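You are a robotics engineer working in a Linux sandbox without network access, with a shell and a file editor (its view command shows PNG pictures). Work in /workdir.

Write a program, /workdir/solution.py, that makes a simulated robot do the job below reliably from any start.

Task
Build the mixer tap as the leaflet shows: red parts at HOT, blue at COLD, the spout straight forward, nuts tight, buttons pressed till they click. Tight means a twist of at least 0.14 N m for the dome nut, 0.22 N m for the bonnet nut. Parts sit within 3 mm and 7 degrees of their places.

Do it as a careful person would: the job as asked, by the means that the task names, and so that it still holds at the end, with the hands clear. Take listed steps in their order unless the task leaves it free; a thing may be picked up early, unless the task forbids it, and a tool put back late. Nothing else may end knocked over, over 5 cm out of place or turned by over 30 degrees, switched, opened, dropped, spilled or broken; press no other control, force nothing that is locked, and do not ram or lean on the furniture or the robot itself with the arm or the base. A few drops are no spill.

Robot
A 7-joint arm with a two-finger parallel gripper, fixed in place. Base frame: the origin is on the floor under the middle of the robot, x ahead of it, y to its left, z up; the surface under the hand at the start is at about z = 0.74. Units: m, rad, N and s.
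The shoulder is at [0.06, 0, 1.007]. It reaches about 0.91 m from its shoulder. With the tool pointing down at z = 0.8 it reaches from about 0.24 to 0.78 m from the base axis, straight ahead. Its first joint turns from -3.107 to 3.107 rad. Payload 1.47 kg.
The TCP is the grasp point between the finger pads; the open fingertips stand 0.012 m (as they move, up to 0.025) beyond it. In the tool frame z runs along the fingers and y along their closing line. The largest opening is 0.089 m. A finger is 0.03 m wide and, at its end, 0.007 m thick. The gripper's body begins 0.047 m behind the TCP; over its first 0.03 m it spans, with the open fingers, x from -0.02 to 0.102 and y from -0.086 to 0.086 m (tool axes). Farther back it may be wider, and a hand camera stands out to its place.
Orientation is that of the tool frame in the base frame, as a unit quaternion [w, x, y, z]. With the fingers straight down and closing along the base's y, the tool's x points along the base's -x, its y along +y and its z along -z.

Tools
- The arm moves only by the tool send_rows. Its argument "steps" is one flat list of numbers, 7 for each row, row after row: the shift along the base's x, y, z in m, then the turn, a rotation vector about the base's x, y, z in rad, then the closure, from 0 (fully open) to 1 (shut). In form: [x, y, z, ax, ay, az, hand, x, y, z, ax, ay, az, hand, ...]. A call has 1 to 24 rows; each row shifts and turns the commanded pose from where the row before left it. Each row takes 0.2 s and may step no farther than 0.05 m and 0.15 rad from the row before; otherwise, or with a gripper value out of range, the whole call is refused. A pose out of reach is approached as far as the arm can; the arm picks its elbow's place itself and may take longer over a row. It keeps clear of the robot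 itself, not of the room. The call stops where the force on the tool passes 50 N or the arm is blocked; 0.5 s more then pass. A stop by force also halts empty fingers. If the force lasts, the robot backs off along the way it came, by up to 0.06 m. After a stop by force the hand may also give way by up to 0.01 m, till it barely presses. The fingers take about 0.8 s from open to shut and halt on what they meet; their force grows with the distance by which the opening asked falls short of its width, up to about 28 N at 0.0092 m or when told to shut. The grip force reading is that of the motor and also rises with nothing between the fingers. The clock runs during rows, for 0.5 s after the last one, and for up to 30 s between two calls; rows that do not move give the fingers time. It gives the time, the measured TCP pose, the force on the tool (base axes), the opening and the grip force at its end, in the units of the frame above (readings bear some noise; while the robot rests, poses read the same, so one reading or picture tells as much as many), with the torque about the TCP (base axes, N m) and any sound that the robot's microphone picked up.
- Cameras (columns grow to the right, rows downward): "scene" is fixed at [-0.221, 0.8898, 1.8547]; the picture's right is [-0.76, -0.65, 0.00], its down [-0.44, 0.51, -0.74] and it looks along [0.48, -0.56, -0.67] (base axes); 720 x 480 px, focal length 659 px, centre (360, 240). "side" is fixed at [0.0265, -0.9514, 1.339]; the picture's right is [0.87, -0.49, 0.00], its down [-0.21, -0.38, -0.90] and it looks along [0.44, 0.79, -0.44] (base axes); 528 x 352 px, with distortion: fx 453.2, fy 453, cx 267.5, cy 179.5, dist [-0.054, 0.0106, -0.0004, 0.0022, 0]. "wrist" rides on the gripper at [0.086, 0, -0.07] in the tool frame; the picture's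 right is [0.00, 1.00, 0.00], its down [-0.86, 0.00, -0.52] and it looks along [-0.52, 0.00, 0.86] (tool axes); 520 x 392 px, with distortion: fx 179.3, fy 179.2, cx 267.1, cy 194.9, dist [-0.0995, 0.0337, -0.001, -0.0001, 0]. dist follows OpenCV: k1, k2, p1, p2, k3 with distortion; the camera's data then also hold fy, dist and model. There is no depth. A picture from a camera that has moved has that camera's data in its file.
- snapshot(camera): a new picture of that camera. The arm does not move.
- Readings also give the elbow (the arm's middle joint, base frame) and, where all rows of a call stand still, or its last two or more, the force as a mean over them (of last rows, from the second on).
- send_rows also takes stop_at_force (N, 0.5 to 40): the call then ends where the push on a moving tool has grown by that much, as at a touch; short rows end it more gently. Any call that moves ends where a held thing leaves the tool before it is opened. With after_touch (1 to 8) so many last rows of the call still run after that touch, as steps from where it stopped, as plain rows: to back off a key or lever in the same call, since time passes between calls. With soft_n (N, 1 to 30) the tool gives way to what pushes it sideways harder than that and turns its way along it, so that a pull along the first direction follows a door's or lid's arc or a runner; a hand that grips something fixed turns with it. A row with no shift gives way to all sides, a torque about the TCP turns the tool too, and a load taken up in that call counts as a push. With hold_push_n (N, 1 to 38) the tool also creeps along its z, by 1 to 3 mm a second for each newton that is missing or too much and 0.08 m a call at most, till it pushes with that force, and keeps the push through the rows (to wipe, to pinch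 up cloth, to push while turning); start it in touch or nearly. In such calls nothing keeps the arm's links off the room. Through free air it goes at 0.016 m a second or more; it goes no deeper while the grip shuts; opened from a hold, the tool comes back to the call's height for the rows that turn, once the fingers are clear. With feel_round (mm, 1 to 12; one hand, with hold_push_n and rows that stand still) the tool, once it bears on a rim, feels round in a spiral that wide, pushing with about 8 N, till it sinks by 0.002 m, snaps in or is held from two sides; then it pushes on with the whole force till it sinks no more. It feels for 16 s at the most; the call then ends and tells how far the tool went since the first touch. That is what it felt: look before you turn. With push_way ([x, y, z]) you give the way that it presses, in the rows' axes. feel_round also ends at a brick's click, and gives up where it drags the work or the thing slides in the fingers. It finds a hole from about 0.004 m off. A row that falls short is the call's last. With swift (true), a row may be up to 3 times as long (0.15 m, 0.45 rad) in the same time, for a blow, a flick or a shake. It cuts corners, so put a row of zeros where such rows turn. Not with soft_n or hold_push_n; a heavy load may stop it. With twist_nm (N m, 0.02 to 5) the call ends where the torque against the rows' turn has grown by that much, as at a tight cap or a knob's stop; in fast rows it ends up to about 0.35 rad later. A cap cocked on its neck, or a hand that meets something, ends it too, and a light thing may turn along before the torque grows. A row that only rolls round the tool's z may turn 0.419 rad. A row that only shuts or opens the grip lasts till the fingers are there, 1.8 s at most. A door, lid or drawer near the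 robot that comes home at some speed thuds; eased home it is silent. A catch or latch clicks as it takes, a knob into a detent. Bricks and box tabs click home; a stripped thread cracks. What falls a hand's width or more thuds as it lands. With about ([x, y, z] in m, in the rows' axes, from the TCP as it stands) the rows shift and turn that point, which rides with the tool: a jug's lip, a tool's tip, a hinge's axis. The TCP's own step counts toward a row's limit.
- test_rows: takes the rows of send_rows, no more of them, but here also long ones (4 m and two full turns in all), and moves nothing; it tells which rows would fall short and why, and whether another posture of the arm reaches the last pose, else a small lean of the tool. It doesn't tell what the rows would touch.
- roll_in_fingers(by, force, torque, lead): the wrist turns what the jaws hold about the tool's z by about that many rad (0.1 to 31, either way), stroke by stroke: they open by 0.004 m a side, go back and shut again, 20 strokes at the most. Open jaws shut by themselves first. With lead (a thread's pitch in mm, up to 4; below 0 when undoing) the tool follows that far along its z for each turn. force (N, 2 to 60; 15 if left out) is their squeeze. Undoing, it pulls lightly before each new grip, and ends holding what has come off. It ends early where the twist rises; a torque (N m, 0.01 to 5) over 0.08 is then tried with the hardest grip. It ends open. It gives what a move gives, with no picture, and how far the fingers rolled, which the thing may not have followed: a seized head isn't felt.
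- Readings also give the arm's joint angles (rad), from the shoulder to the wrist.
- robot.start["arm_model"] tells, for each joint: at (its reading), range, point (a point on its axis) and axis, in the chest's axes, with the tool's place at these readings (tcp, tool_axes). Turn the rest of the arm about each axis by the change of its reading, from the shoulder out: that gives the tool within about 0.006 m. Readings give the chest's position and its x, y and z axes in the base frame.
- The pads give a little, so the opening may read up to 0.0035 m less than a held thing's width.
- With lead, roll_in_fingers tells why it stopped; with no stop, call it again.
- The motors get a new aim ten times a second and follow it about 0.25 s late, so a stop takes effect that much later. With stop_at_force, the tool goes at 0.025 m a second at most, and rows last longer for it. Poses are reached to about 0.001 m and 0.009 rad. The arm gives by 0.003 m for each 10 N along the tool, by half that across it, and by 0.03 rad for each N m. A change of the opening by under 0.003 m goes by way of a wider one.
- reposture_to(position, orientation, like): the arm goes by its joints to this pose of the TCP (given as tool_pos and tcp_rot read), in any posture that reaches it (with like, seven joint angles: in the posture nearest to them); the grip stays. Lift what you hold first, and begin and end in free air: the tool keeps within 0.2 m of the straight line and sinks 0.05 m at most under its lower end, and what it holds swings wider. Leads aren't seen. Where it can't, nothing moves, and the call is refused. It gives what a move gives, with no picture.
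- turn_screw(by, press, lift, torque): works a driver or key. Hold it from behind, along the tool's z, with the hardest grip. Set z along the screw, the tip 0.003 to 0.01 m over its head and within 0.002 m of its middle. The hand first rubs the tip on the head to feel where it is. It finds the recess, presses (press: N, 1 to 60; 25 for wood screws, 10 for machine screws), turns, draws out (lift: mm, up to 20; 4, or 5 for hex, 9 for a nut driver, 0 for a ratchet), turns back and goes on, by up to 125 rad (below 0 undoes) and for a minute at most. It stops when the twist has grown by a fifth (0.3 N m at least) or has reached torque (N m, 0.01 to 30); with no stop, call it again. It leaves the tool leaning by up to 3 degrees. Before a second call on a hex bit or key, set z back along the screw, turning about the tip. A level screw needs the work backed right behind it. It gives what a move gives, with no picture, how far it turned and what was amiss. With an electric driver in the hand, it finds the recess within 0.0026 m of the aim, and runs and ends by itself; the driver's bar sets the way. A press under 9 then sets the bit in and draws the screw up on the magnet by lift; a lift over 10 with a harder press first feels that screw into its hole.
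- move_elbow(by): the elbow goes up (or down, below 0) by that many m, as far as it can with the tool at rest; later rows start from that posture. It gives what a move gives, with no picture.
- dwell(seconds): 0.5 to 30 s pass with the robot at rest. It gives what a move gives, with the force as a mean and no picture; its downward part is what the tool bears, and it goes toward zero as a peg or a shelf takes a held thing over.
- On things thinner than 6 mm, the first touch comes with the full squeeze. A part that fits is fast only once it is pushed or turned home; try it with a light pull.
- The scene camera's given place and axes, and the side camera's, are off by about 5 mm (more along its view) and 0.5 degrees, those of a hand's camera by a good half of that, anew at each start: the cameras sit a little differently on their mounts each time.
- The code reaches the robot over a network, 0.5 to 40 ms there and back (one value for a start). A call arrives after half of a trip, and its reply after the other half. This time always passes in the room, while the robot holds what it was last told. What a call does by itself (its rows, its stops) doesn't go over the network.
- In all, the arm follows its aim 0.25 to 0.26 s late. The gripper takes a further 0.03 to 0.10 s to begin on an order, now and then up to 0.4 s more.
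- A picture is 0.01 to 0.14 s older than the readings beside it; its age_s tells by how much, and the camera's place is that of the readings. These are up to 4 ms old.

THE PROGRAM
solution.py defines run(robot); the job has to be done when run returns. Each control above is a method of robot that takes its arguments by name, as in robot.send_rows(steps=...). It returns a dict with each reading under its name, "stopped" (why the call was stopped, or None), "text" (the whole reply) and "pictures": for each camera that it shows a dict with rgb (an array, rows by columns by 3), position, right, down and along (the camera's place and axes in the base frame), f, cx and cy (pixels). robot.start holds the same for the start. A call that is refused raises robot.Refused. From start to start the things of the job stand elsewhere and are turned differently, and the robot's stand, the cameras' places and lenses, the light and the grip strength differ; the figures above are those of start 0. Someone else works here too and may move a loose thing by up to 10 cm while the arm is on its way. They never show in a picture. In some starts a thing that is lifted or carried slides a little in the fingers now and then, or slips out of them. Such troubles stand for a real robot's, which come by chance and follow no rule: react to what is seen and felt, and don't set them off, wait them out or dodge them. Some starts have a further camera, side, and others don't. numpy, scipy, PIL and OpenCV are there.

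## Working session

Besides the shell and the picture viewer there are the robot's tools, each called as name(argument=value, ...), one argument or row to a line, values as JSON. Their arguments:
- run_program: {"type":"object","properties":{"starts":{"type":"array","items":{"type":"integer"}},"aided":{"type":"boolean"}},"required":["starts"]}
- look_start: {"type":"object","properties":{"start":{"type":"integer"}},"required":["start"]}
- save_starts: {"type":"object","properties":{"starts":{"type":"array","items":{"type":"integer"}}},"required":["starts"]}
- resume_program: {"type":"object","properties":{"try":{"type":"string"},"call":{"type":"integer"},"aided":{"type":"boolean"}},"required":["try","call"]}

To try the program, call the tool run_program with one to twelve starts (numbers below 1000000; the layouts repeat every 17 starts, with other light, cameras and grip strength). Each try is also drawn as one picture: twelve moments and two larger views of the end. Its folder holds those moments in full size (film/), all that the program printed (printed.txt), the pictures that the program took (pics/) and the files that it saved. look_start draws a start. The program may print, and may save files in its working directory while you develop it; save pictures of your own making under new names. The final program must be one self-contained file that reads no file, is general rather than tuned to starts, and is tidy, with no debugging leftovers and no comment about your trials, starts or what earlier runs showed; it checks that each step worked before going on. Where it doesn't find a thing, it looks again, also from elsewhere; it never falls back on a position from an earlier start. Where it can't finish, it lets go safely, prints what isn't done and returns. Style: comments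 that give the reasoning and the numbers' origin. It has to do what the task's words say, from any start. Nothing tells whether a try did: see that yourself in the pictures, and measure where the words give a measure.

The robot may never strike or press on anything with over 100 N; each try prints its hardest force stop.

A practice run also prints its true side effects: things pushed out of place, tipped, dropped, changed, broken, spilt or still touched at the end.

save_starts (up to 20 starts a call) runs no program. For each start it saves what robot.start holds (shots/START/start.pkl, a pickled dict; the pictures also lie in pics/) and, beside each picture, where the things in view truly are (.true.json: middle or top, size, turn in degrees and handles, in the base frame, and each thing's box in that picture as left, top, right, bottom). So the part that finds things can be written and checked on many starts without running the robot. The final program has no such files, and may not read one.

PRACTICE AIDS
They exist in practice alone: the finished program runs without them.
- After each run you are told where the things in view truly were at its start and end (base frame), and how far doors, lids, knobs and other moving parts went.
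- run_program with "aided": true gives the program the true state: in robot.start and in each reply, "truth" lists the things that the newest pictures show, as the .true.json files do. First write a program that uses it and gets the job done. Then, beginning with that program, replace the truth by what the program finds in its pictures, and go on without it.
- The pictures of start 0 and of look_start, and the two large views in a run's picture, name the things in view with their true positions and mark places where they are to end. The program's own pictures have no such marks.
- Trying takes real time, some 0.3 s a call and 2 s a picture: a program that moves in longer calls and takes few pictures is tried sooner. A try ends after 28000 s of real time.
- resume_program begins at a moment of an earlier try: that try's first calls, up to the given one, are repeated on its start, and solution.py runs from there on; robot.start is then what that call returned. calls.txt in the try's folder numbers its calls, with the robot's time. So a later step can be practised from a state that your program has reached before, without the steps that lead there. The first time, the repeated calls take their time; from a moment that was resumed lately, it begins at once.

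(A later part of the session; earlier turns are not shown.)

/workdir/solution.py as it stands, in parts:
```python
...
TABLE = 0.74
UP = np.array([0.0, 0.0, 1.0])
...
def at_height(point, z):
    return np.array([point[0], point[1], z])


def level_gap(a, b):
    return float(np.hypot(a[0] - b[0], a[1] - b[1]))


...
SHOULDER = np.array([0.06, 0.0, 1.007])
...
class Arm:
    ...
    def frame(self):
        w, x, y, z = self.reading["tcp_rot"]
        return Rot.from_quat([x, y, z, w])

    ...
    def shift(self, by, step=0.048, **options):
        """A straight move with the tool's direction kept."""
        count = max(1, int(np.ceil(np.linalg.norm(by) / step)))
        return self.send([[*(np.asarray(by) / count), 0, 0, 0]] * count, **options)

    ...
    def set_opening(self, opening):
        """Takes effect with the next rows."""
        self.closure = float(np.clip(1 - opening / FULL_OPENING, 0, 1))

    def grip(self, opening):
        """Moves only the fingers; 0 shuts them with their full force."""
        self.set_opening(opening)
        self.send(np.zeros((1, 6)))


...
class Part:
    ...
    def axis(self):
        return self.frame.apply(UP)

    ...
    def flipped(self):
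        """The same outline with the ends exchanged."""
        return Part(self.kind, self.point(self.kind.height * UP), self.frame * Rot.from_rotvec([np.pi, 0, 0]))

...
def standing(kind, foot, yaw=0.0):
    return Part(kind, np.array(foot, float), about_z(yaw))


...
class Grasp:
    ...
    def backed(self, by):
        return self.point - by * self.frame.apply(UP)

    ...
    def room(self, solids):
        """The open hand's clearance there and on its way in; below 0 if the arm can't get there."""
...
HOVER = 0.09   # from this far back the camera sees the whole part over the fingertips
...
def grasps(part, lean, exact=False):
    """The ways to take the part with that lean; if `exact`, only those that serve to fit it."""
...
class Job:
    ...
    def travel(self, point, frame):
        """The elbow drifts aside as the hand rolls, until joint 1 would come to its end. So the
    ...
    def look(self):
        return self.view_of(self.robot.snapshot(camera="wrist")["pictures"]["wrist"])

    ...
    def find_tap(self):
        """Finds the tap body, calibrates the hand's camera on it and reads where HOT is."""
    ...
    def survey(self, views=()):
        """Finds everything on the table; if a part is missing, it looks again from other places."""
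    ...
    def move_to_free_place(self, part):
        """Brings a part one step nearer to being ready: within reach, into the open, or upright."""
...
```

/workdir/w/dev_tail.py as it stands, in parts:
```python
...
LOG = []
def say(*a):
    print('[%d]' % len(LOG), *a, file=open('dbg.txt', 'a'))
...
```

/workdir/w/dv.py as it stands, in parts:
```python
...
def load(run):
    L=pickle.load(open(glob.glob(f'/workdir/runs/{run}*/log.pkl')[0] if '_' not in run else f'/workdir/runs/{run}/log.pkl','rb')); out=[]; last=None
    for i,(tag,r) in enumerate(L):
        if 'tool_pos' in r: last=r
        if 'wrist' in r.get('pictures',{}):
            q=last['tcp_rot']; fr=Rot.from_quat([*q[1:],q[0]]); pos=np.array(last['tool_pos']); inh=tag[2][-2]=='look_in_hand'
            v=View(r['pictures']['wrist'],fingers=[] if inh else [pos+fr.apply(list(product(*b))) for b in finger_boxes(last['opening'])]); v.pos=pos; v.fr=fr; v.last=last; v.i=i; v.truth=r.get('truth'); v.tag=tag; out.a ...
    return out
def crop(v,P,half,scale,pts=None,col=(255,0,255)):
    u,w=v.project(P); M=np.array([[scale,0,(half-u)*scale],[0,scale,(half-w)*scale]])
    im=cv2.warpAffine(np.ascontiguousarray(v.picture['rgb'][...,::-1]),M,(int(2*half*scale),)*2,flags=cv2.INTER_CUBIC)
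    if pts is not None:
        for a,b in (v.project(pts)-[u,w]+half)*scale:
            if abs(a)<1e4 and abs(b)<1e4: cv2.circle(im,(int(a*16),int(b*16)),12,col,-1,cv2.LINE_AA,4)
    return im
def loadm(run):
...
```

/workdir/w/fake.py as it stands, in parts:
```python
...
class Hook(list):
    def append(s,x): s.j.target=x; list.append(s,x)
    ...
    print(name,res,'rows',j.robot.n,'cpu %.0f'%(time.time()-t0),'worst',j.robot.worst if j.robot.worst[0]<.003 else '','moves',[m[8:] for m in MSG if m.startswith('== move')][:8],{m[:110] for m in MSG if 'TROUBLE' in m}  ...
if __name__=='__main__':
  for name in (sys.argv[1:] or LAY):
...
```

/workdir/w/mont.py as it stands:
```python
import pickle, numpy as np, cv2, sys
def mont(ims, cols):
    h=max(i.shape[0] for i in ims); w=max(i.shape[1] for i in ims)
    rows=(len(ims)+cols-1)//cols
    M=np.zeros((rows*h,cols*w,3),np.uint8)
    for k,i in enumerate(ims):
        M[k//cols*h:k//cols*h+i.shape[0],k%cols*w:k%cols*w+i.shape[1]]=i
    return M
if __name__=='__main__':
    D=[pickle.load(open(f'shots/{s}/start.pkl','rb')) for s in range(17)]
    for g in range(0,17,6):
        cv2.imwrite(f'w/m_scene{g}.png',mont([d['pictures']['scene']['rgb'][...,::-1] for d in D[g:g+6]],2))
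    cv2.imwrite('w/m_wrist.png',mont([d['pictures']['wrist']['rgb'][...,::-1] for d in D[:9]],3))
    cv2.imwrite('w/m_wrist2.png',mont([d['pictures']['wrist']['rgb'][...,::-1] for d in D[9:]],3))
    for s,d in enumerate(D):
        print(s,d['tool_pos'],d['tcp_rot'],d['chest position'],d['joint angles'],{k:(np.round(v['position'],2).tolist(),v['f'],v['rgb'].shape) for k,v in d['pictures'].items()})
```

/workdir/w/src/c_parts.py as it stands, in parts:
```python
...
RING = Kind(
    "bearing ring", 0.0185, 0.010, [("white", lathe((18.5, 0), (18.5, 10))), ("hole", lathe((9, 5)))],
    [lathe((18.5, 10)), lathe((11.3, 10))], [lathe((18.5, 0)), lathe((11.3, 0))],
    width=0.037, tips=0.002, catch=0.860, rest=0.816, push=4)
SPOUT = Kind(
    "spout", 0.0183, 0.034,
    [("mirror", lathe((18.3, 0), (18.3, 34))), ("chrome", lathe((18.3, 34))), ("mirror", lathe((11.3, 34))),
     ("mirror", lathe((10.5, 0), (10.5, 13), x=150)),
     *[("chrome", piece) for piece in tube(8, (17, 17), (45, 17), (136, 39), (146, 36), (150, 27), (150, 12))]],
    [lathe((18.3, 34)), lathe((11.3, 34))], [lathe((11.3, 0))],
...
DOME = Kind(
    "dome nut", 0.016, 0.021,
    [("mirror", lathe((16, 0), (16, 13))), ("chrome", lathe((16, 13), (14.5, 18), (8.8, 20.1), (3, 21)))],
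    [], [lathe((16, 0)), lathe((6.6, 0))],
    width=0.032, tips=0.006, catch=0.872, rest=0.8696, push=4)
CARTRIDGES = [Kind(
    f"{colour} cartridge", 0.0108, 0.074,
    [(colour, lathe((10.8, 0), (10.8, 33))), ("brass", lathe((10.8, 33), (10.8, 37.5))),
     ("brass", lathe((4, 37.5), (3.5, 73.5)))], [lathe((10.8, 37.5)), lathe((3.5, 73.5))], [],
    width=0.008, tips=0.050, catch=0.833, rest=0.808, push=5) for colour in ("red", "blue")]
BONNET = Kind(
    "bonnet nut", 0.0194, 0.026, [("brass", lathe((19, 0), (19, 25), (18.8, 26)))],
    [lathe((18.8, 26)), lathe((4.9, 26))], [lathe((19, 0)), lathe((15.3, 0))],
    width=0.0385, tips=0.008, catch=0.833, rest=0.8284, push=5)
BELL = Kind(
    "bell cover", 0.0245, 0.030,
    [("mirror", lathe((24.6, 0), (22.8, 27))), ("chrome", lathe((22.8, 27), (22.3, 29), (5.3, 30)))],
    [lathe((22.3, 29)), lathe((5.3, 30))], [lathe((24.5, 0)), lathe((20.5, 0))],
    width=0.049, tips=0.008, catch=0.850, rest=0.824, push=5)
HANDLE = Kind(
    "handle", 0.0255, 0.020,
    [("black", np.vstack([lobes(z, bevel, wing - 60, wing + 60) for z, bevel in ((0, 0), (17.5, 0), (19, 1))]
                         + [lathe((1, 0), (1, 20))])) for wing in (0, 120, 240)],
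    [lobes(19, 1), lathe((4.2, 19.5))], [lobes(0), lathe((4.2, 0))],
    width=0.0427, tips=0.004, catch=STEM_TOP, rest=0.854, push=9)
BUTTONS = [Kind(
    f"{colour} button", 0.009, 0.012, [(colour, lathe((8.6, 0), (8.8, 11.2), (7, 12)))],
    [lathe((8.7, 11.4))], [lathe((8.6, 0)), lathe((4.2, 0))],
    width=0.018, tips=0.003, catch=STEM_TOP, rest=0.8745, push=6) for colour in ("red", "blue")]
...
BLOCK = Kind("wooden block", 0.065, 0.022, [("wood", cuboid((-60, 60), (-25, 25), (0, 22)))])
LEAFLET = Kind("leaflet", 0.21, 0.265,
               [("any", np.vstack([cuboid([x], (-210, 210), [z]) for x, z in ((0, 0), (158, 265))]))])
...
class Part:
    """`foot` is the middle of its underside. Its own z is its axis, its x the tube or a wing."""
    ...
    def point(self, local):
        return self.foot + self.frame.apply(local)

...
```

```bash
cd /workdir/w; grep -hE "survey|TROUBLE|nograsp|Trace|Error" ../runs/021_*/dbg.txt | cut -c1-1200; cat > h1.py <<'E'
from dv import *
KN={k.name:k for k in [RING,SPOUT,DOME,*CARTRIDGES,BONNET,BELL,HANDLE,*BUTTONS,BLOCK,LEAFLET]}
WORD = {RING: 'bear', SPOUT: 'spout', DOME: 'dome', BONNET: 'bonn', BELL: 'bell', HANDLE: 'handle', BLOCK: 'block', **dict.fromkeys(CARTRIDGES, 'cartr'), **dict.fromkeys(BUTTONS, 'butt')}
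def hov(pat='021'):
    out=[]
    for d in sorted(glob.glob(f'/workdir/runs/{pat}_*/hov.pkl')):
        run=d.split('/')[-2]; V,tap=loadm(run); by={v.i:v for v in V}
        for i,k,f,q,lean in pickle.load(open(d,'rb')):
            v=by[i]; p=Part(KN[k],f,Rot.from_quat(q)); m=p.point([.0712,0,.0235] if p.kind is SPOUT else [0,0,p.kind.height/2])
            t=min(v.truth,key=lambda t:np.linalg.norm(np.array(t['centre'])-m))
            out.append((run,v,p,t,lean,tap))
    return out
if __name__=='__main__':
    H=hov(); ims=[]
    H.sort(key=lambda h:h[2].kind.name.split()[-1]+h[2].kind.name)
    for run,v,p,t,lean,tap in H:
        if p.kind in (SPOUT,RING,*CARTRIDGES): continue
        im=crop(v,np.array(t['centre']),32,3)
        cv2.putText(im,'%s %d l%.1f'%(t['name'][:6],t['tilt'],lean),(2,12),0,.45,(0,255,255),1); cv2.putText(im,'%s %s'%(p.kind.name[:6],'ly' if p.lying else 'st'),(2,186),0,.45,(0,255,255),1); ims.append(im)
    cv2.imwrite('t.png',mont(ims,7)); print(H[0][3])
E
python3 h1.py
```

```text
[28] survey 14 strays [] []
[77] TROUBLE the fingers did not find the handle
[81] TROUBLE the bearing ring is not where it was
[85] TROUBLE the dome nut is not where it was
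[109] TROUBLE something new is beside the bonnet nut
[123] TROUBLE the bell cover is not where it was
[153] survey 11 strays [array([-0.144,  0.12 ]), array([-0.136,  0.194]), array([-0.126,  0.114])] [('blue cartridge', array([-0.101,  0.242,  0.751]), array([-0.9, -0.3,  0. ]), 'TRUE [-0.6  1.2  0.2] tilt 90'), ('bell cover', array([-0.208,  0.028,  0.74 ]), array([0., 0., 1.]), 'TRUE [4.7 3.  9. ] tilt 90'), ('bonnet nut', array([-0.168, -0.272,  0.74 ]), array([0., 0., 1.]), 'TRUE [-0.4  0.1  0. ] tilt 180'), ('red cartridge', array([-0.22 ,  0.162,  0.751]), array([0., 1., 0.]), 'TRUE [-2.7 -1.6  0.2] tilt 90'), ('handle', array([-0.22 , -0.281,  0.756]), array([0., 1., 0.]), 'TRUE [-0.4 -2.1  5.5] tilt 90')]
[171] survey 12 strays [array([-0.136,  0.192])] [('bell cover', array([-0.208,  0.026,  0.74 ]), array([0., 0., 1.]), 'TRUE [4.7 5.  9. ] tilt 90'), ('blue cartridge', array([-0.101,  0.242,  0.751]), array([-0.9, -0.3,  0. ]), 'TRUE [-0.6  1.2  0.2] tilt 90'), ('bonnet nut', array([-0.168, -0.272,  0.74 ]), array([0., 0., 1.]), 'TRUE [-0.4  0.1  0. ] tilt 180'), ('red cartridge', array([-0.222,  0.162,  0.751]), array([0., 1., 0.]), 'TRUE [-0.7 -1.6  0.2] tilt 90'), ('handle', array([-0.22 , -0.281,  0.756]), array([0., 1., 0.]), 'TRUE [-0.4 -2.1  5.5] tilt 90')]
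[189] survey 11 strays [array([-0.142,  0.116]), array([-0.136,  0.192])] [('bell cover', array([-0.208,  0.028,  0.74 ]), array([0., 0., 1.]), 'TRUE [4.7 3.  9. ] tilt 90'), ('blue cartridge', array([-0.101,  0.242,  0.751]), array([-0.9, -0.3,  0. ]), 'TRUE [-0.6  1.2  0.2] tilt 90'), ('red cartridge', array([-0.222,  0.162,  0.751]), array([0., 1., 0.]), 'TRUE [-0.7 -1.6  0.2] tilt 90'), ('bonnet nut', array([-0.168, -0.272,  0.74 ]), array([0., 0., 1.]), 'TRUE [-0.4  0.1  0. ] tilt 180'), ('handle', array([-0.22 , -0.281,  0.756]), array([0., 1., 0.]), 'TRUE [-0.4 -2.1  5.5] tilt 90')]
[191] nograsp handle
[201] nograsp blue cartridge
[26] survey 14 strays [] []
[67] TROUBLE the fingers did not find the bell cover
[110] TROUBLE a free move was stopped: stopped in row 1: the held thing left the tool; the commanded pose is now the measured one
[138] TROUBLE something new is beside the bell cover
[182] survey 12 strays [array([-0.272, -0.082])] [('spout', array([-0.021, -0.481,  0.758]), array([ 0.3, -1. ,  0. ]), 'TRUE [0.4 0.7 0.4] tilt 90'), ('bearing ring', array([-0.002,  0.184,  0.74 ]), array([0., 0., 1.]), 'TRUE [-0.9  0.9  0. ] tilt 180'), ('blue cartridge', array([-0.117,  0.107,  0.751]), array([-0.9,  0.3,  0. ]), 'TRUE [0.6 1.1 0.2] tilt 90'), ('red cartridge', array([-0.132,  0.242,  0.751]), array([-0.9,  0.5,  0. ]), 'TRUE [ 0.8 -0.7  0.2] tilt 90'), ('handle', array([-0.149, -0.359,  0.756]), array([1. , 0.3, 0. ]), 'TRUE [0.5 1.9 5.5] tilt 90'), ('bonnet nut', array([-0.252, -0.11 ,  0.74 ]), array([0., 0., 1.]), 'TRUE [4.5 4.6 6. ] tilt 90'), ('red button', array([-0.208,  0.24 ,  0.74 ]), array([0., 0., 1.]), 'TRUE [2.2 1.2 0. ] tilt 180')]
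[200] survey 12 strays [array([-0.274, -0.082])] [('spout', array([-0.019, -0.481,  0.758]), array([ 0.3, -1. ,  0. ]), 'TRUE [-1.  -0.8  0.4] tilt 90'), ('bearing ring', array([-0.004,  0.184,  0.74 ]), array([0., 0., 1.]), 'TRUE [0.5 2.3 0. ] tilt 180'), ('blue cartridge', array([-0.117,  0.107,  0.751]), array([-0.9,  0.3,  0. ]), 'TRUE [0.6 1.1 0.2] tilt 90'), ('red cartridge', array([-0.132,  0.242,  0.751]), array([-0.9,  0.5,  0. ]), 'TRUE [ 0.8 -0.7  0.2] tilt 90'), ('handle', array([-0.149, -0.359,  0.756]), array([1. , 0.3, 0. ]), 'TRUE [0.5 1.9 5.5] tilt 90'), ('bonnet nut', array([-0.25 , -0.108,  0.74 ]), array([0., 0., 1.]), 'TRUE [4.5 1.7 6. ] tilt 90'), ('red button', array([-0.206,  0.24 ,  0.74 ]), array([0., 0., 1.]), 'TRUE [ 0.8 -0.2  0. ] tilt 180')]
[218] survey 12 strays [array([-0.274, -0.082])] [('spout', array([-0.021, -0.481,  0.758]), array([ 0.3, -1. ,  0. ]), 'TRUE [0.4 0.7 0.4] tilt 90'), ('bearing ring', array([-0.002,  0.184,  0.74 ]), array([0., 0., 1.]), 'TRUE [-0.9  0.9  0. ] tilt 180'), ('blue cartridge', array([-0.117,  0.107,  0.751]), array([-0.9,  0.3,  0. ]), 'TRUE [0.6 1.1 0.2] tilt 90'), ('red cartridge', array([-0.132,  0.242,  0.751]), array([-0.9,  0.5,  0. ]), 'TRUE [ 0.8 -0.7  0.2] tilt 90'), ('bonnet nut', array([-0.252, -0.108,  0.74 ]), array([0., 0., 1.]), 'TRUE [5.9 3.1 6. ] tilt 90'), ('handle', array([-0.149, -0.359,  0.756]), array([1. , 0.3, 0. ]), 'TRUE [0.5 1.9 5.5] tilt 90'), ('red button', array([-0.206,  0.24 ,  0.74 ]), array([0., 0., 1.]), 'TRUE [ 0.8 -0.2  0. ] tilt 180')]
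[28] survey 14 strays [] []
[112] TROUBLE the hand has no room at the red cartridge
[116] TROUBLE something new is beside the dome nut
[168] survey 13 strays [] [('bonnet nut', array([-0.064,  0.108,  0.759]), array([-0.7,  0.7,  0. ]), 'TRUE [ 0.2 -0.3  1. ] tilt 90'), ('handle', array([-0.038, -0.309,  0.74 ]), array([0., 0., 1.]), 'TRUE [-0.8 -0.6  0. ] tilt 180'), ('bell cover', array([0.02 , 0.456, 0.74 ]), array([0., 0., 1.]), 'TRUE [ 0.6 -3.3  0. ] tilt 180'), ('blue cartridge', array([-0.115,  0.065,  0.751]), array([ 0.6, -0.8,  0. ]), 'TRUE [-0.3  1.6  0.2] tilt 90'), ('bearing ring', array([-0.198,  0.222,  0.74 ]), array([0., 0., 1.]), 'TRUE [0.2 1.  0. ] tilt 180'), ('red cartridge', array([-0.162,  0.132,  0.751]), array([-0.9, -0.3,  0. ]), 'TRUE [2.3 0.  0.2] tilt 90'), ('handle', array([-0.107, -0.359,  0.756]), array([0.5, 0.9, 0. ]), 'TRUE [ 3.7 -4.3 -3.5] tilt 90')]
[186] survey 13 strays [] [('bell cover', array([0.02 , 0.454, 0.74 ]), array([0., 0., 1.]), 'TRUE [ 0.6 -1.3  0. ] tilt 180'), ('handle', array([-0.038, -0.309,  0.74 ]), array([0., 0., 1.]), 'TRUE [-0.8 -0.6  0. ] tilt 180'), ('bonnet nut', array([-0.064,  0.108,  0.759]), array([-0.7,  0.7,  0. ]), 'TRUE [ 0.2 -0.3  1. ] tilt 90'), ('bearing ring', array([-0.198,  0.222,  0.74 ]), array([0., 0., 1.]), 'TRUE [0.2 1.  0. ] tilt 180'), ('blue cartridge', array([-0.115,  0.067,  0.751]), array([ 0.6, -0.8,  0. ]), 'TRUE [-0.3 -0.4  0.2] tilt 90'), ('red cartridge', array([-0.16 ,  0.132,  0.751]), array([-0.9, -0.3,  0. ]), 'TRUE [0.3 0.  0.2] tilt 90'), ('handle', array([-0.107, -0.361,  0.756]), array([0.5, 0.9, 0. ]), 'TRUE [ 3.7 -2.3 -3.5] tilt 90')]
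[204] survey 13 strays [] [('bonnet nut', array([-0.064,  0.108,  0.759]), array([-0.7,  0.7,  0. ]), 'TRUE [ 0.2 -0.3  1. ] tilt 90'), ('handle', array([-0.038, -0.309,  0.74 ]), array([0., 0., 1.]), 'TRUE [-0.8 -0.6  0. ] tilt 180'), ('blue cartridge', array([-0.115,  0.067,  0.751]), array([ 0.6, -0.8,  0. ]), 'TRUE [-0.3 -0.4  0.2] tilt 90'), ('bell cover', array([0.02 , 0.454, 0.74 ]), array([0., 0., 1.]), 'TRUE [ 0.6 -1.3  0. ] tilt 180'), ('bearing ring', array([-0.2  ,  0.222,  0.74 ]), array([0., 0., 1.]), 'TRUE [2.2 1.  0. ] tilt 180'), ('red cartridge', array([-0.16 ,  0.132,  0.751]), array([-0.9, -0.3,  0. ]), 'TRUE [0.3 0.  0.2] tilt 90'), ('handle', array([-0.107, -0.359,  0.756]), array([0.5, 0.9, 0. ]), 'TRUE [ 3.7 -4.3 -3.5] tilt 90')]
[217] nograsp bonnet nut
[28] survey 14 strays [] []
[188] survey 13 strays [] [('handle', array([ 0.154, -0.057,  0.74 ]), array([0., 0., 1.]), 'TRUE [-2.8 -0.2  0. ] tilt 180'), ('bell cover', array([ 0.01 , -0.278,  0.74 ]), array([0., 0., 1.]), 'TRUE [3.7 0.6 9. ] tilt 90'), ('bonnet nut', array([0.014, 0.306, 0.74 ]), array([0., 0., 1.]), 'TRUE [0.9 0.6 9. ] tilt 36'), ('red cartridge', array([-0.172,  0.194,  0.751]), array([-0.3, -0.9,  0. ]), 'TRUE [-0.7  0.3  0.2] tilt 90'), ('blue cartridge', array([-0.18 ,  0.214,  0.751]), array([-0.9,  0.5,  0. ]), 'TRUE [ 0.9 -2.3  0.2] tilt 90'), ('red button', array([-0.062,  0.314,  0.74 ]), array([0., 0., 1.]), 'TRUE [-0.2 -2.6  3. ] tilt 90'), ('blue button', array([-0.054,  0.436,  0.74 ]), array([0., 0., 1.]), 'TRUE [-0.5 -1.6  0. ] tilt 180')]
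[206] survey 13 strays [] [('handle', array([ 0.154, -0.057,  0.74 ]), array([0., 0., 1.]), 'TRUE [-2.8 -0.2  0. ] tilt 180'), ('bell cover', array([ 0.027, -0.281,  0.765]), array([-1. ,  0.3,  0. ]), 'TRUE [ 1.1  0.2 -0.6] tilt 90'), ('red cartridge', array([-0.172,  0.194,  0.751]), array([-0.3, -0.9,  0. ]), 'TRUE [-0.7  0.3  0.2] tilt 90'), ('bonnet nut', array([0.001, 0.308, 0.759]), array([1., 0., 0.]), 'TRUE [ 0.9 -1.4  3. ] tilt 36'), ('blue cartridge', array([-0.18 ,  0.214,  0.751]), array([-0.9,  0.5,  0. ]), 'TRUE [ 0.9 -2.3  0.2] tilt 90'), ('blue button', array([-0.054,  0.436,  0.74 ]), array([0., 0., 1.]), 'TRUE [-0.5 -1.6  0. ] tilt 180'), ('red button', array([-0.057,  0.31 ,  0.749]), array([-0.9,  0.5,  0. ]), 'TRUE [ 0.3 -1.8  0.2] tilt 90')]
[224] survey 12 strays [array([0.068, 0.296]), array([0.068, 0.326])] [('handle', array([ 0.154, -0.057,  0.74 ]), array([0., 0., 1.]), 'TRUE [-2.8 -0.2  0. ] tilt 180'), ('bell cover', array([ 0.01 , -0.278,  0.74 ]), array([0., 0., 1.]), 'TRUE [3.7 0.6 9. ] tilt 90'), ('bonnet nut', array([0.02 , 0.308, 0.74 ]), array([0., 0., 1.]), 'TRUE [-5.1 -1.4  9. ] tilt 36'), ('red cartridge', array([-0.172,  0.194,  0.751]), array([-0.3, -0.9,  0. ]), 'TRUE [-0.7  0.3  0.2] tilt 90'), ('blue cartridge', array([-0.182,  0.214,  0.751]), array([-0.9,  0.5,  0. ]), 'TRUE [ 2.9 -2.3  0.2] tilt 90'), ('red button', array([-0.062,  0.314,  0.74 ]), array([0., 0., 1.]), 'TRUE [-0.2 -2.6  3. ] tilt 90'), ('blue button', array([-0.054,  0.436,  0.74 ]), array([0., 0., 1.]), 'TRUE [-0.5 -1.6  0. ] tilt 180')]
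{'name': 'index button', 'centre': [0.075, 0.597, 0.746], 'size': [0.018, 0.018, 0.012], 'yaw': -144.0, 'tilt': 0, 'foot_top_z': [0.74, 0.752]}
```

View /workdir/w/t.png

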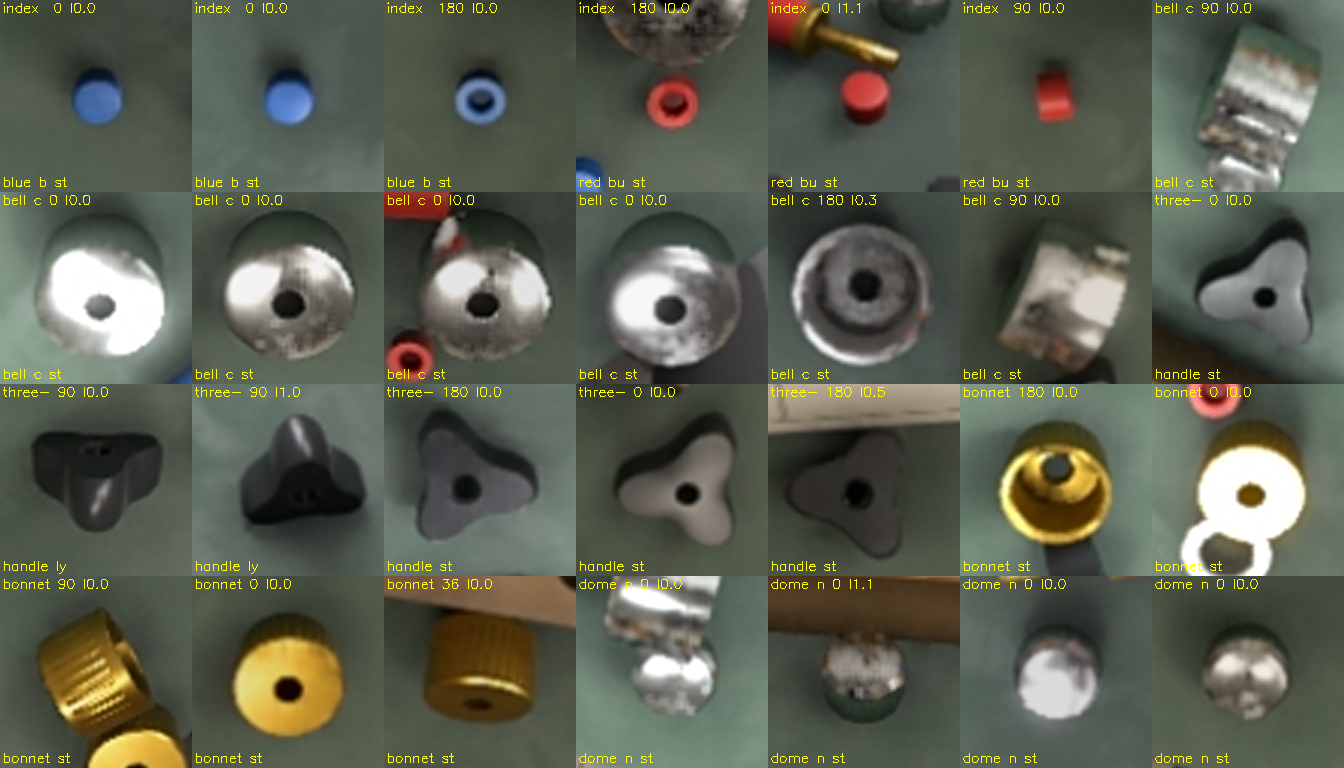

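```bash
cd /workdir/w; cat > ex4.py <<'E'

def _run(robot):
    job = Job(robot); arm = job.arm; OUT = []
    rng = np.random.default_rng(int(abs(robot.start['joint angles'][0]) * 1e4))
    job.survey(job.find_tap())
    def gallery(part):
        solids = job.solids(but=part)
        up = standing(part.kind, at_height(part.point([0, 0, part.kind.height / 2]), TABLE))
        for cand in (grasps(up, 0.0)[rng.integers(3)::3], grasps(part, 1.1), grasps(part, 1.1)[::-1])[:3 if part.lying else 2]:
            cand = [g for g in cand if g.room(solids) > .003]
            if not cand: continue
            g = cand[0] if part.lying and cand[0].lean else cand[rng.integers(len(cand))]
            try:
                arm.set_opening(g.opening); job.travel(g.backed(HOVER), g.frame); job.look()
                OUT.append((len(LOG) - 1, part.kind.name, part.foot, part.frame.as_quat(), g.lean))
            except Trouble as t: say('TROUBLE', t)
    for kind in (DOME, BONNET, BELL, HANDLE, HANDLE, BUTTONS[0]):
        parts = [p for p in job.loose if p.kind is kind and not hasattr(p, 'done') and p.upright]
        part = min(parts, key=lambda p: abs(level_gap(p.foot, SHOULDER) - .5))
        job.loose.remove(part); part = part.flipped(); job.loose.append(part)
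        try:
            for _ in range(4):
                job.move_to_free_place(part)
                part = job.loose[-1]
                if part.kind is not kind: break
                if part.axis[2] > -.5: gallery(part)
                if part.upright: break
            part.done = 1
        except Trouble as t:
            say('TROUBLE', t); job.held = None; arm.grip(.0885); arm.shift(.08 * UP)
    pickle.dump(OUT, open('hov.pkl', 'wb'))
    job.survey()
E
cat src/*.py dev_tail.py ex4.py > ../solution.py; python3 -m py_compile ../solution.py
```

```text
(no output)
```

run_program(
  starts=[14,15,20,22],
  aided=true,
)

```text
start 14: the program crashed; ended at 240 s after 136 calls; force stops 0; side effects: none; picture: runs/022_start14/film.png
truly, at the start (base frame, m): bearing ring middle [0.499, 0.188, 0.745], turned 54.0 degrees; swing spout middle [0.618, -0.235, 0.763], turned 79.0 degrees; valve cartridge middle [0.337, 0.213, 0.777], turned -122.0 degrees; bell cover middle [0.46, 0.376, 0.755], turned -124.0 degrees; three-wing handle middle [0.696, 0.213, 0.75], turned 118.0 degrees; valve cartridge middle [0.671, 0.337, 0.777], turned 30.0 degrees; bell cover middle [0.71, 0.047, 0.755], turned -119.0 degrees; three-wing handle middle [0.472, -0.12, 0.75], turned -75.0 degrees; dome nut middle [0.361, 0.144, 0.75], turned -45.0 degrees; bonnet nut middle [0.479, 0.292, 0.753], turned -62.0 degrees; index button middle [0.576, 0.325, 0.746], turned -38.0 degrees; bonnet nut middle [0.479, -0.049, 0.753], turned -138.0 degrees; index button middle [0.44, 0.509, 0.746], turned -92.0 degrees
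truly, at the end (base frame, m): 
Traceback (most recent call last):
  File "solution.py", line 1715, in run
    try: _run(p)
         ~~~~^^^
  File "solution.py", line 1750, in _run
    job.survey()
    ~~~~~~~~~~^^
  File "solution.py", line 1272, in survey
    if view := self.look_down_at(self.tap.point(scale * u, scale * v, TABLE), height):
               ~~~~~~~~~~~~~~~~~^^^^^^^^^^^^^^^^^^^^^^^^^^^^^^^^^^^^^^^^^^^^^^^^^^^^^
  File "solution.py", line 1230, in look_down_at
    self.travel(place, frame)
    ~~~~~~~~~~~^^^^^^^^^^^^^^
  File "solution.py", line 1209, in travel
    self.go(point, frame)
    ~~~~~~~^^^^^^^^^^^^^^
  File "solution.py", line 1197, in go
    return arm.follow(legs)
           ~~~~~~~~~~^^^^^^
  File "solution.py", line 221, in follow
    raise Trouble(f"a free move was stopped: {stopped}")
<run_path>.Trouble: a free move was stopped: out of reach

start 15: the program crashed; ended at 323 s after 178 calls; force stops 0; side effects: mixer dome on the floor; picture: runs/022_start15/film.png
truly, at the start (base frame, m): bearing ring middle [0.24, 0.694, 0.745], turned -13.0 degrees; swing spout middle [0.755, 0.182, 0.763], turned -73.0 degrees; valve cartridge middle [0.203, 0.641, 0.777], turned 139.0 degrees; bell cover middle [0.165, 0.59, 0.755], turned 119.0 degrees; three-wing handle middle [0.601, 0.218, 0.75], turned -106.0 degrees; valve cartridge middle [0.289, 0.547, 0.777], turned -97.0 degrees; bell cover middle [0.52, 0.34, 0.755], turned -127.0 degrees; three-wing handle middle [0.656, 0.305, 0.75], turned -34.0 degrees; dome nut middle [0.354, 0.469, 0.75], turned -166.0 degrees; bonnet nut middle [0.263, 0.484, 0.753], turned -5.0 degrees; index button middle [0.142, 0.712, 0.746], turned 169.0 degrees; bonnet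 nut middle [0.437, 0.361, 0.753], turned 148.0 degrees; index button middle [0.078, 0.69, 0.746], turned -169.0 degrees
truly, at the end (base frame, m): 
Traceback (most recent call last):
  File "solution.py", line 1715, in run
    try: _run(p)
         ~~~~^^^
  File "solution.py", line 1750, in _run
    job.survey()
    ~~~~~~~~~~^^
  File "solution.py", line 1272, in survey
    if view := self.look_down_at(self.tap.point(scale * u, scale * v, TABLE), height):
               ~~~~~~~~~~~~~~~~~^^^^^^^^^^^^^^^^^^^^^^^^^^^^^^^^^^^^^^^^^^^^^^^^^^^^^
  File "solution.py", line 1230, in look_down_at
    self.travel(place, frame)
    ~~~~~~~~~~~^^^^^^^^^^^^^^
  File "solution.py", line 1209, in travel
    self.go(point, frame)
    ~~~~~~~^^^^^^^^^^^^^^
  File "solution.py", line 1197, in go
    return arm.follow(legs)
           ~~~~~~~~~~^^^^^^
  File "solution.py", line 221, in follow
    raise Trouble(f"a free move was stopped: {stopped}")
<run_path>.Trouble: a free move was stopped: out of reach

start 20: the program crashed; ended at 263 s after 145 calls; force stops 0; side effects: none; picture: runs/022_start20/film.png
truly, at the start (base frame, m): bearing ring middle [0.37, -0.19, 0.745], turned 114.0 degrees; swing spout middle [0.517, -0.325, 0.763], turned 64.0 degrees; valve cartridge middle [0.805, 0.368, 0.777], turned -59.0 degrees; bell cover middle [0.496, 0.289, 0.755], turned 178.0 degrees; three-wing handle middle [0.431, -0.029, 0.75], turned -100.0 degrees; valve cartridge middle [0.354, 0.256, 0.777], turned 94.0 degrees; bell cover middle [0.679, -0.225, 0.755], turned -53.0 degrees; three-wing handle middle [0.66, -0.037, 0.75], turned 110.0 degrees; dome nut middle [0.315, 0.082, 0.75], turned 31.0 degrees; bonnet nut middle [0.415, 0.313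, 0.753], turned -105.0 degrees; index button middle [0.472, 0.364, 0.746], turned -162.0 degrees; bonnet nut middle [0.489, -0.122, 0.753], turned -125.0 degrees; index button middle [0.489, 0.46, 0.746], turned -133.0 degrees
truly, at the end (base frame, m): bearing ring middle [0.37, -0.19, 0.745], turned 114.0 degrees; swing spout middle [0.517, -0.325, 0.763], turned 64.0 degrees; valve cartridge middle [0.805, 0.368, 0.777], turned -59.0 degrees; bell cover middle [0.387, 0.328, 0.764], turned -109.0 degrees; three-wing handle middle [0.346, -0.127, 0.762], turned 166.0 degrees; valve cartridge middle [0.354, 0.256, 0.777], turned 94.0 degrees; bell cover middle [0.679, -0.225, 0.755], turned -53.0 degrees; three-wing handle middle [0.66, -0.037, 0.75], turned 110.0 degrees; dome nut middle [0.318, 0.046, 0.756], turned 13.0 degrees; bonnet nut middle [0.347, 0.299, 0.753], turned -41.0 degrees; index button middle [0.472, 0.364, 0.746], turned -162.0 degrees; bonnet nut middle [0.489, -0.122, 0.753], turned -125.0 degrees; index button middle [0.489, 0.46, 0.746], turned -133.0 degrees; tap leaflet middle [0.819, 0.105, 0.873], turned -87.0 degrees; cartridge block middle [0.595, 0.39, 0.751], turned -90.0 degrees
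Traceback (most recent call last):
  File "solution.py", line 1715, in run
    try: _run(p)
         ~~~~^^^
  File "solution.py", line 1750, in _run
    job.survey()
    ~~~~~~~~~~^^
  File "solution.py", line 1272, in survey
    if view := self.look_down_at(self.tap.point(scale * u, scale * v, TABLE), height):
               ~~~~~~~~~~~~~~~~~^^^^^^^^^^^^^^^^^^^^^^^^^^^^^^^^^^^^^^^^^^^^^^^^^^^^^
  File "solution.py", line 1230, in look_down_at
    self.travel(place, frame)
    ~~~~~~~~~~~^^^^^^^^^^^^^^
  File "solution.py", line 1205, in travel
    self.go(high, tool_frame(azimuth(high)))
    ~~~~~~~^^^^^^^^^^^^^^^^^^^^^^^^^^^^^^^^^
  File "solution.py", line 1197, in go
    return arm.follow(legs)
           ~~~~~~~~~~^^^^^^
  File "solution.py", line 221, in follow
    raise Trouble(f"a free move was stopped: {stopped}")
<run_path>.Trouble: a free move was stopped: out of reach

start 22: the program ran to its end; ended at 236 s after 138 calls; force stops 0; side effects: none; picture: runs/022_start22/film.png
truly, at the start (base frame, m): bearing ring middle [0.314, 0.348, 0.745], turned 114.0 degrees; swing spout middle [0.512, 0.097, 0.763], turned -33.0 degrees; valve cartridge middle [0.304, 0.726, 0.777], turned -60.0 degrees; bell cover middle [0.276, 0.277, 0.755], turned -164.0 degrees; three-wing handle middle [0.343, 0.163, 0.75], turned -1.0 degrees; valve cartridge middle [0.159, 0.516, 0.777], turned -137.0 degrees; bell cover middle [0.588, 0.26, 0.755], turned -75.0 degrees; three-wing handle middle [0.782, 0.179, 0.75], turned -106.0 degrees; dome nut middle [0.397, 0.287, 0.75], turned 157.0 degrees; bonnet nut middle [0.258, 0.454, 0.753], turned 143.0 degrees; index button middle [0.244, 0.585, 0.746], turned -129.0 degrees; bonnet nut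 middle [0.481, 0.199, 0.753], turned -86.0 degrees; index button middle [0.155, 0.695, 0.746], turned 139.0 degrees; cartridge block middle [0.251, 0.661, 0.751], turned -45.0 degrees
truly, at the end (base frame, m): bearing ring middle [0.314, 0.348, 0.745], turned 114.0 degrees; swing spout middle [0.512, 0.097, 0.763], turned -33.0 degrees; valve cartridge middle [0.304, 0.726, 0.777], turned -60.0 degrees; bell cover middle [0.276, 0.277, 0.755], turned -164.0 degrees; three-wing handle middle [0.419, 0.151, 0.75], turned -2.0 degrees; valve cartridge middle [0.159, 0.516, 0.777], turned -137.0 degrees; bell cover middle [0.588, 0.26, 0.755], turned -75.0 degrees; three-wing handle middle [0.689, 0.117, 0.75], turned -146.0 degrees; dome nut middle [0.146, 0.365, 0.756], turned -145.0 degrees; bonnet nut middle [0.259, 0.458, 0.753], turned 143.0 degrees; index button middle [0.244, 0.585, 0.746], turned -129.0 degrees; bonnet nut middle [0.481, 0.199, 0.753], turned -86.0 degrees; index button middle [0.155, 0.695, 0.746], turned 139.0 degrees; cartridge block middle [0.251, 0.661, 0.751], turned -45.0 degrees; tap leaflet middle [0.614, 0.603, 0.873], turned -39.0 degrees
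```

```bash
cd /workdir/w; for s in 14 15 20 22; do echo "#### $s"; grep -vE "^\[[0-9]+\] (tap|leaflet|elbow|  ->)" ../runs/022_start$s/dbg.txt | grep -vE "^  +(File|return|~|self|try|job|if|raise)" | cut -c1-190 | head -64; done | head -150
```

```text
#### 14
[28] survey 14 strays [] []
[28] == move dome nut [-0.24   0.014  0.761] [ 0. -0. -1.]
[30] close dome nut  share 0.35 [ 0. -4.  0.]
[30]    fit 0.78 [ 0.3 -3.4  0. ] [-0. -0. -1.] TRUE [ 2.  -0.2  4.1] tilt 0
[35] grip dome nut 0.0309 22.8 [-0.6 -0.   0.7]
[38]   NOTE ['go', 'follow', 'send'] ['out of reach, approached as far as the arm can: row 8 (row 8: the arm would meet the robot']
[38] TROUBLE a free move was stopped: out of reach
[39]   NOTE ['_run', 'grip', 'send'] ['heard: thud']
[40] == move bonnet nut [-0.12   0.162  0.766] [ 0. -0. -1.]
[42] close bonnet nut  share 0.82 [-2. -0.  0.]
[42]    fit 0.67 [-0.7 -1.6  0. ] [ 0. -0. -1.] TRUE [ 1.2 -0.7  1.9] tilt 0
[47] grip bonnet nut 0.0378 22.7 [ 1.5 -0.2  0. ]
[51] put bonnet nut above 1.9 [-0.222  0.175  0.759] [-1. -0. -0.]
[61] == move bonnet nut [-0.222  0.175  0.759] [-1. -0. -0.]
[63] close bonnet nut lying share 0.71 [0. 0. 0.]
[63]    fit 0.87 [-1.1 -0.6  0. ] [-1. -0.  0.] TRUE [ 0.3 -0.2  0.4] tilt 90
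[68] grip bonnet nut 0.0381 22.4 [-0.8  0.8  0.4]
[72] put bonnet nut above 1.0 [-0.235  0.175  0.74 ] [-0. -0.  1.]
[78] == move bell cover [-0.14   0.246  0.77 ] [ 0. -0. -1.]
[80] close bell cover  share 0.36 [-2. -0.  0.]
[80]    fit 0.65 [-2.3 -0.7  0. ] [ 0. -0. -1.] 
[85] grip bell cover 0.0488 22.8 [ 0.  -0.3  1.1]
[89] put bell cover above 2.9 [-0.16   0.231  0.765] [-0.4  0.9  0. ]
[97] == move bell cover [-0.16   0.231  0.765] [-0.4  0.9  0. ]
[98]   NOTE ['go', 'follow', 'send'] ['out of reach, approached as far as the arm can: row 23 (row 23: joint 6 at its end (1 is a']
[98] TROUBLE a free move was stopped: out of reach
[100]   NOTE ['_run', 'shift', 'send'] ['out of reach, approached as far as the arm can: row 2 (row 2: joint 6 at its end (1 is at ']
[100] == move handle [-0.129 -0.244  0.76 ] [ 0. -0. -1.]
[102] close handle  share 0.61 [-4. -0.  0.]
[102]    fit 0.73 [-3.4  0.1  0. ] [ 0. -0. -1.] 
[107] grip handle 0.0431 23.1 [-1.5  0.5  0.5]
[111] put handle above 4.9 [-0.129 -0.235  0.765] [-0.1 -1.   0. ]
[124] == move handle [-0.129 -0.235  0.765] [-0.1 -1.   0. ]
[127] close handle lying share 0.40 [  0.1 -20.    0. ]
[127] TROUBLE the handle is not where it was
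[129]   NOTE ['_run', 'shift', 'send'] ['out of reach, approached as far as the arm can: row 1 (row 1: joint 5, 6 at its end (1 is ']
[129] == move handle [0.099 0.078 0.76 ] [ 0. -0. -1.]
[130]   NOTE ['go', 'follow', 'send'] ['out of reach, approached as far as the arm can: row 12 (row 12: the arm is stretched; shor']
[130] TROUBLE a free move was stopped: out of reach
[132]   NOTE ['_run', 'shift', 'send'] ['out of reach, approached as far as the arm can: row 1 (row 1: the arm is stretched; short ']
[132] == move red button [-0.024  0.194  0.752] [ 0. -0. -1.]
[133]   NOTE ['go', 'follow', 'send'] ['out of reach, approached as far as the arm can: row 5 (row 5: joint 5, 6, 7 at its end (1 ']
[133] TROUBLE a free move was stopped: out of reach
[135]   NOTE ['_run', 'shift', 'send'] ['out of reach, approached as far as the arm can: row 1 (row 1: joint 5, 6, 7 at its end (1 ']
[136]   NOTE ['go', 'follow', 'send'] ['out of reach, approached as far as the arm can: row 1 (row 1: joint 5, 6, 7 at its end (1 ']
[136] Traceback (most recent call last):
<run_path>.Trouble: a free move was stopped: out of reach

[136] END time 239.9 wall 288.66478967666626
#### 15
[26] survey 14 strays [] []
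[26] == move dome nut [-0.118  0.002  0.761] [ 0. -0. -1.]
[28] close dome nut  share 0.30 [-1.4 -1.4  0. ]
[28]    fit 0.68 [-0.9 -3.4  0. ] [ 0. -0. -1.] TRUE [ 1.3 -0.3  3. ] tilt 0
[33] grip dome nut 0.0306 27.5 [-0.4 -0.6  0.4]
[36]   NOTE ['go', 'follow', 'send'] ['out of reach, approached as far as the arm can: row 23 (row 23: joint 1 at its end (1 is a', 'stopped in row 23: the held thing left the tool; the comm
[36] TROUBLE a free move was stopped: stopped in row 23: the held thing left the tool; the commanded pose is now the measured one
[37]   NOTE ['_run', 'grip', 'send'] ['heard: thud, thud, thud']
[38] == move bonnet nut [-0.136 -0.134  0.766] [ 0. -0. -1.]
[42] close bonnet nut  share 0.79 [-1.4  1.4  0. ]
[42]    fit 0.70 [-1.7 -0.1  0. ] [-0. -0. -1.] TRUE [0.5 0.2 0.8] tilt 0
[47] grip bonnet nut 0.0383 27.1 [-0.9 -0.4 -0.5]
[51] put bonnet nut above 1.8 [-0.195 -0.152  0.759] [-0.9  0.4  0. ]
[53]   NOTE ['put_down', 'shift', 'send'] ['out of reach, approached as far as the arm can: row 2 (row 2: joint 6 at its end (1 is at ']
[58]   NOTE ['go', 'follow', 'send'] ['out of reach, approached as far as the arm can: row 24 (row 24: joint 6 at its end (1 is a']
[58] TROUBLE a free move was stopped: out of reach
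[58] == move bonnet nut [-0.195 -0.152  0.759] [-0.9  0.4  0. ]
[60] close bonnet nut lying share 0.66 [0. 0. 0.]
[60]    fit 0.80 [-0.7  1.4  0. ] [-0.9  0.3  0. ] TRUE [ 0.5 -0.4  0.7] tilt 90
[65] grip bonnet nut 0.0377 27.3 [-0.2  1.1 -2.4]
[69] put bonnet nut above 1.9 [-0.2  -0.14  0.74] [ 0. -0.  1.]
[77] == move bell cover [-0.094 -0.208  0.77 ] [ 0. -0. -1.]
[79] close bell cover  share 0.34 [-2.8 -0.   0. ]
[79]    fit 0.66 [-3.4 -0.5  0. ] [ 0. -0. -1.] TRUE [2.2 0.5 3.5] tilt 0
[84] grip bell cover 0.0473 27.9 [0.2 0.2 0.3]
[88] put bell cover above 4.0 [-0.095 -0.23   0.765] [ 0.7 -0.7  0. ]
[94] == move bell cover [-0.095 -0.23   0.765] [ 0.7 -0.7  0. ]
[96] close bell cover lying share 0.22 [ 5.7 -2.8  0. ]
[96]    fit 0.59 [ 1.5 -5.3  0. ] [ 0.8 -0.6  0. ] TRUE [-0.3  2.5  2.4] tilt 90
[99] close bell cover lying share 0.25 [-0.   2.8  0. ]
[99]    fit 0.64 [2.6 1.7 0. ] [ 0.7 -0.7 -0. ] TRUE [-2.5 -1.   1.6] tilt 90
[104] grip bell cover 0.0471 28.0 [ 0.3 -1.4  1.2]
[106] put bell cover above 0.0 [-0.095 -0.23   0.765] [ 0.7 -0.7 -0. ]
[111] == move bell cover [-0.095 -0.23   0.765] [ 0.7 -0.7 -0. ]
[113] close bell cover lying share 0.21 [1.4 1.4 0. ]
[113]    fit 0.54 [-1.1 -0.8  0. ] [ 0.7 -0.7 -0. ] TRUE [0.1 1.8 3. ] tilt 90
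[118] grip bell cover 0.047 27.6 [ 0.6 -2.1 -0.5]
[122] put bell cover above 3.4 [-0.095 -0.245  0.74 ] [-0.  0.  1.]
[130] == move handle [-0.118 -0.35   0.76 ] [ 0. -0. -1.]
[132] close handle  share 0.53 [-2.8 -0.   0. ]
[132]    fit 0.74 [-2.9  1.   0. ] [ 0. -0. -1.] 
[137] grip handle 0.047 28.0 [-0.   0.9  0.4]
[141] put handle above 3.8 [-0.167 -0.36   0.766] [-0.5  0.8  0. ]
[150]   NOTE ['go', 'follow', 'send'] ['out of reach, approached as far as the arm can: row 22 (row 22: joint 6 at its end (1 is a']
[150] TROUBLE a free move was stopped: out of reach
[150] == move handle [-0.167 -0.36   0.766] [-0.5  0.8  0. ]
[152] close handle lying share 0.06 [ 9.9 15.6  0. ]
[152] TROUBLE the handle is not where it was
[154] == move handle [-0.023 -0.323  0.76 ] [ 0. -0. -1.]
[156] close handle  share 0.56 [-2.8 -0.   0. ]
[156]    fit 0.80 [-1.2 -0.1  0. ] [ 0. -0. -1.] 
[161] grip handle 0.0266 28.0 [-1.   0.8  2.7]
[163] TROUBLE the fingers did not find the handle
[165] == move red button [-0.096  0.324  0.752] [ 0. -0. -1.]
[167] close red button  share 0.81 [0. 0. 0.]
[167]    fit 0.80 [ 0.  -1.2  0. ] [ 0. -0. -1.] 
[172] grip red button 0.0178 28.5 [-0.1 -0.1 -0.2]
[175]   NOTE ['go', 'follow', 'send'] ['out of reach, approached as far as the arm can: row 5 (row 5: the arm is stretched; short ']
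[175] TROUBLE a free move was stopped: out of reach
[176]   NOTE ['_run', 'grip', 'send'] ['heard: thud']
[177]   NOTE ['_run', 'shift', 'send'] ['out of reach, approached as far as the arm can: row 1 (row 1: the arm is stretched; short ']
[178]   NOTE ['go', 'follow', 'send'] ['out of reach, approached as far as the arm can: row 6 (row 6: the arm is stretched; short ']
[178] Traceback (most recent call last):
<run_path>.Trouble: a free move was stopped: out of reach
#### 20
[28] survey 14 strays [] []
[28] == move dome nut [-0.236  0.002  0.761] [ 0. -0. -1.]
[30] close dome nut  share 0.37 [-0. -4.  0.]
[30]    fit 0.83 [ 0.7 -4.1  0. ] [-0. -0. -1.] TRUE [1.2 0.2 2.8] tilt 0
[35] grip dome nut 0.0315 28.3 [ 0.7  0.9 -0.7]
[39] put dome nut above 3.1 [-0.237 -0.025  0.756] [ 0.2 -1.  -0. ]
[51] == move dome nut [-0.237 -0.025  0.756] [ 0.2 -1.  -0. ]
[55] close dome nut lying share 0.23 [2. 8. 0.]
[55]    fit 0.30 [-2.5  7.5  0. ] [ 0.3 -1.  -0. ] TRUE [-4.6  3.  -7.3] tilt 90
[55] TROUBLE the dome nut does not look as it should
[57] == move bonnet nut [-0.134  0.234  0.766] [ 0. -0. -1.]
[61] close bonnet nut  share 0.82 [-2. -2.  0.]
[61]    fit 0.75 [-2.6 -0.4  0. ] [ 0. -0. -1.] TRUE [0.9 0.5 1.4] tilt 0
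[66] grip bonnet nut 0.0394 28.2 [-0.3 -0.6  2.2]
[70] put bonnet nut above 1.6 [-0.152  0.281  0.759] [-1.  -0.1 -0. ]
[81] == move bonnet nut [-0.152  0.281  0.759] [-1.  -0.1 -0. ]
[83] close bonnet nut lying share 0.68 [0. 0. 0.]
[83]    fit 0.87 [-0.4  1.2  0. ] [-1.  -0.1 -0. ] TRUE [ 1.1  0.8 -0.1] tilt 90
[88] grip bonnet nut 0.0389 27.4 [-1.  -0.4  0.5]
[91]   NOTE ['go', 'follow', 'send'] ['out of reach, approached as far as the arm can: row 15 (row 15: joint 6, 7 at its end (1 i']
[91] TROUBLE a free move was stopped: out of reach
[92]   NOTE ['_run', 'grip', 'send'] ['heard: thud']
[93]   NOTE ['_run', 'shift', 'send'] ['out of reach, approached as far as the arm can: row 1 (row 1: joint 6, 7 at its end (1 is ']
[93] == move bell cover [-0.054  0.21   0.77 ] [ 0. -0. -1.]
[95] close bell cover  share 0.39 [-4.  0.  0.]
[95]    fit 0.60 [-3.8  0.3  0. ] [ 0. -0. -1.] TRUE [2.  0.1 3.1] tilt 0
[100] grip bell cover 0.0485 27.3 [ 1.  -0.2  0.8]
[104] put bell cover above 3.7 [-0.151  0.24   0.765] [-0.9  0.3  0. ]
[106]   NOTE ['put_down', 'shift', 'send'] ['out of reach, approached as far as the arm can: row 2 (row 2: joint 6 at its end (1 is at ']
[111]   NOTE ['go', 'follow', 'send'] ['stopped in row 21: the arm was blocked (hand on something outside); the commanded pose is ']
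[111] TROUBLE a free move was stopped: stopped in row 21: the arm was blocked (hand on something outside); the commanded pose is now the measured one
[111] == move bell cover [-0.151  0.24   0.765] [-0.9  0.3  0. ]
[113] close bell cover lying share 0.24 [2. 2. 0.]
[113]    fit 0.59 [-2.3  2.3  0. ] [-1.   0.3  0. ] TRUE [ 1.  -1.3  3.4] tilt 90
```

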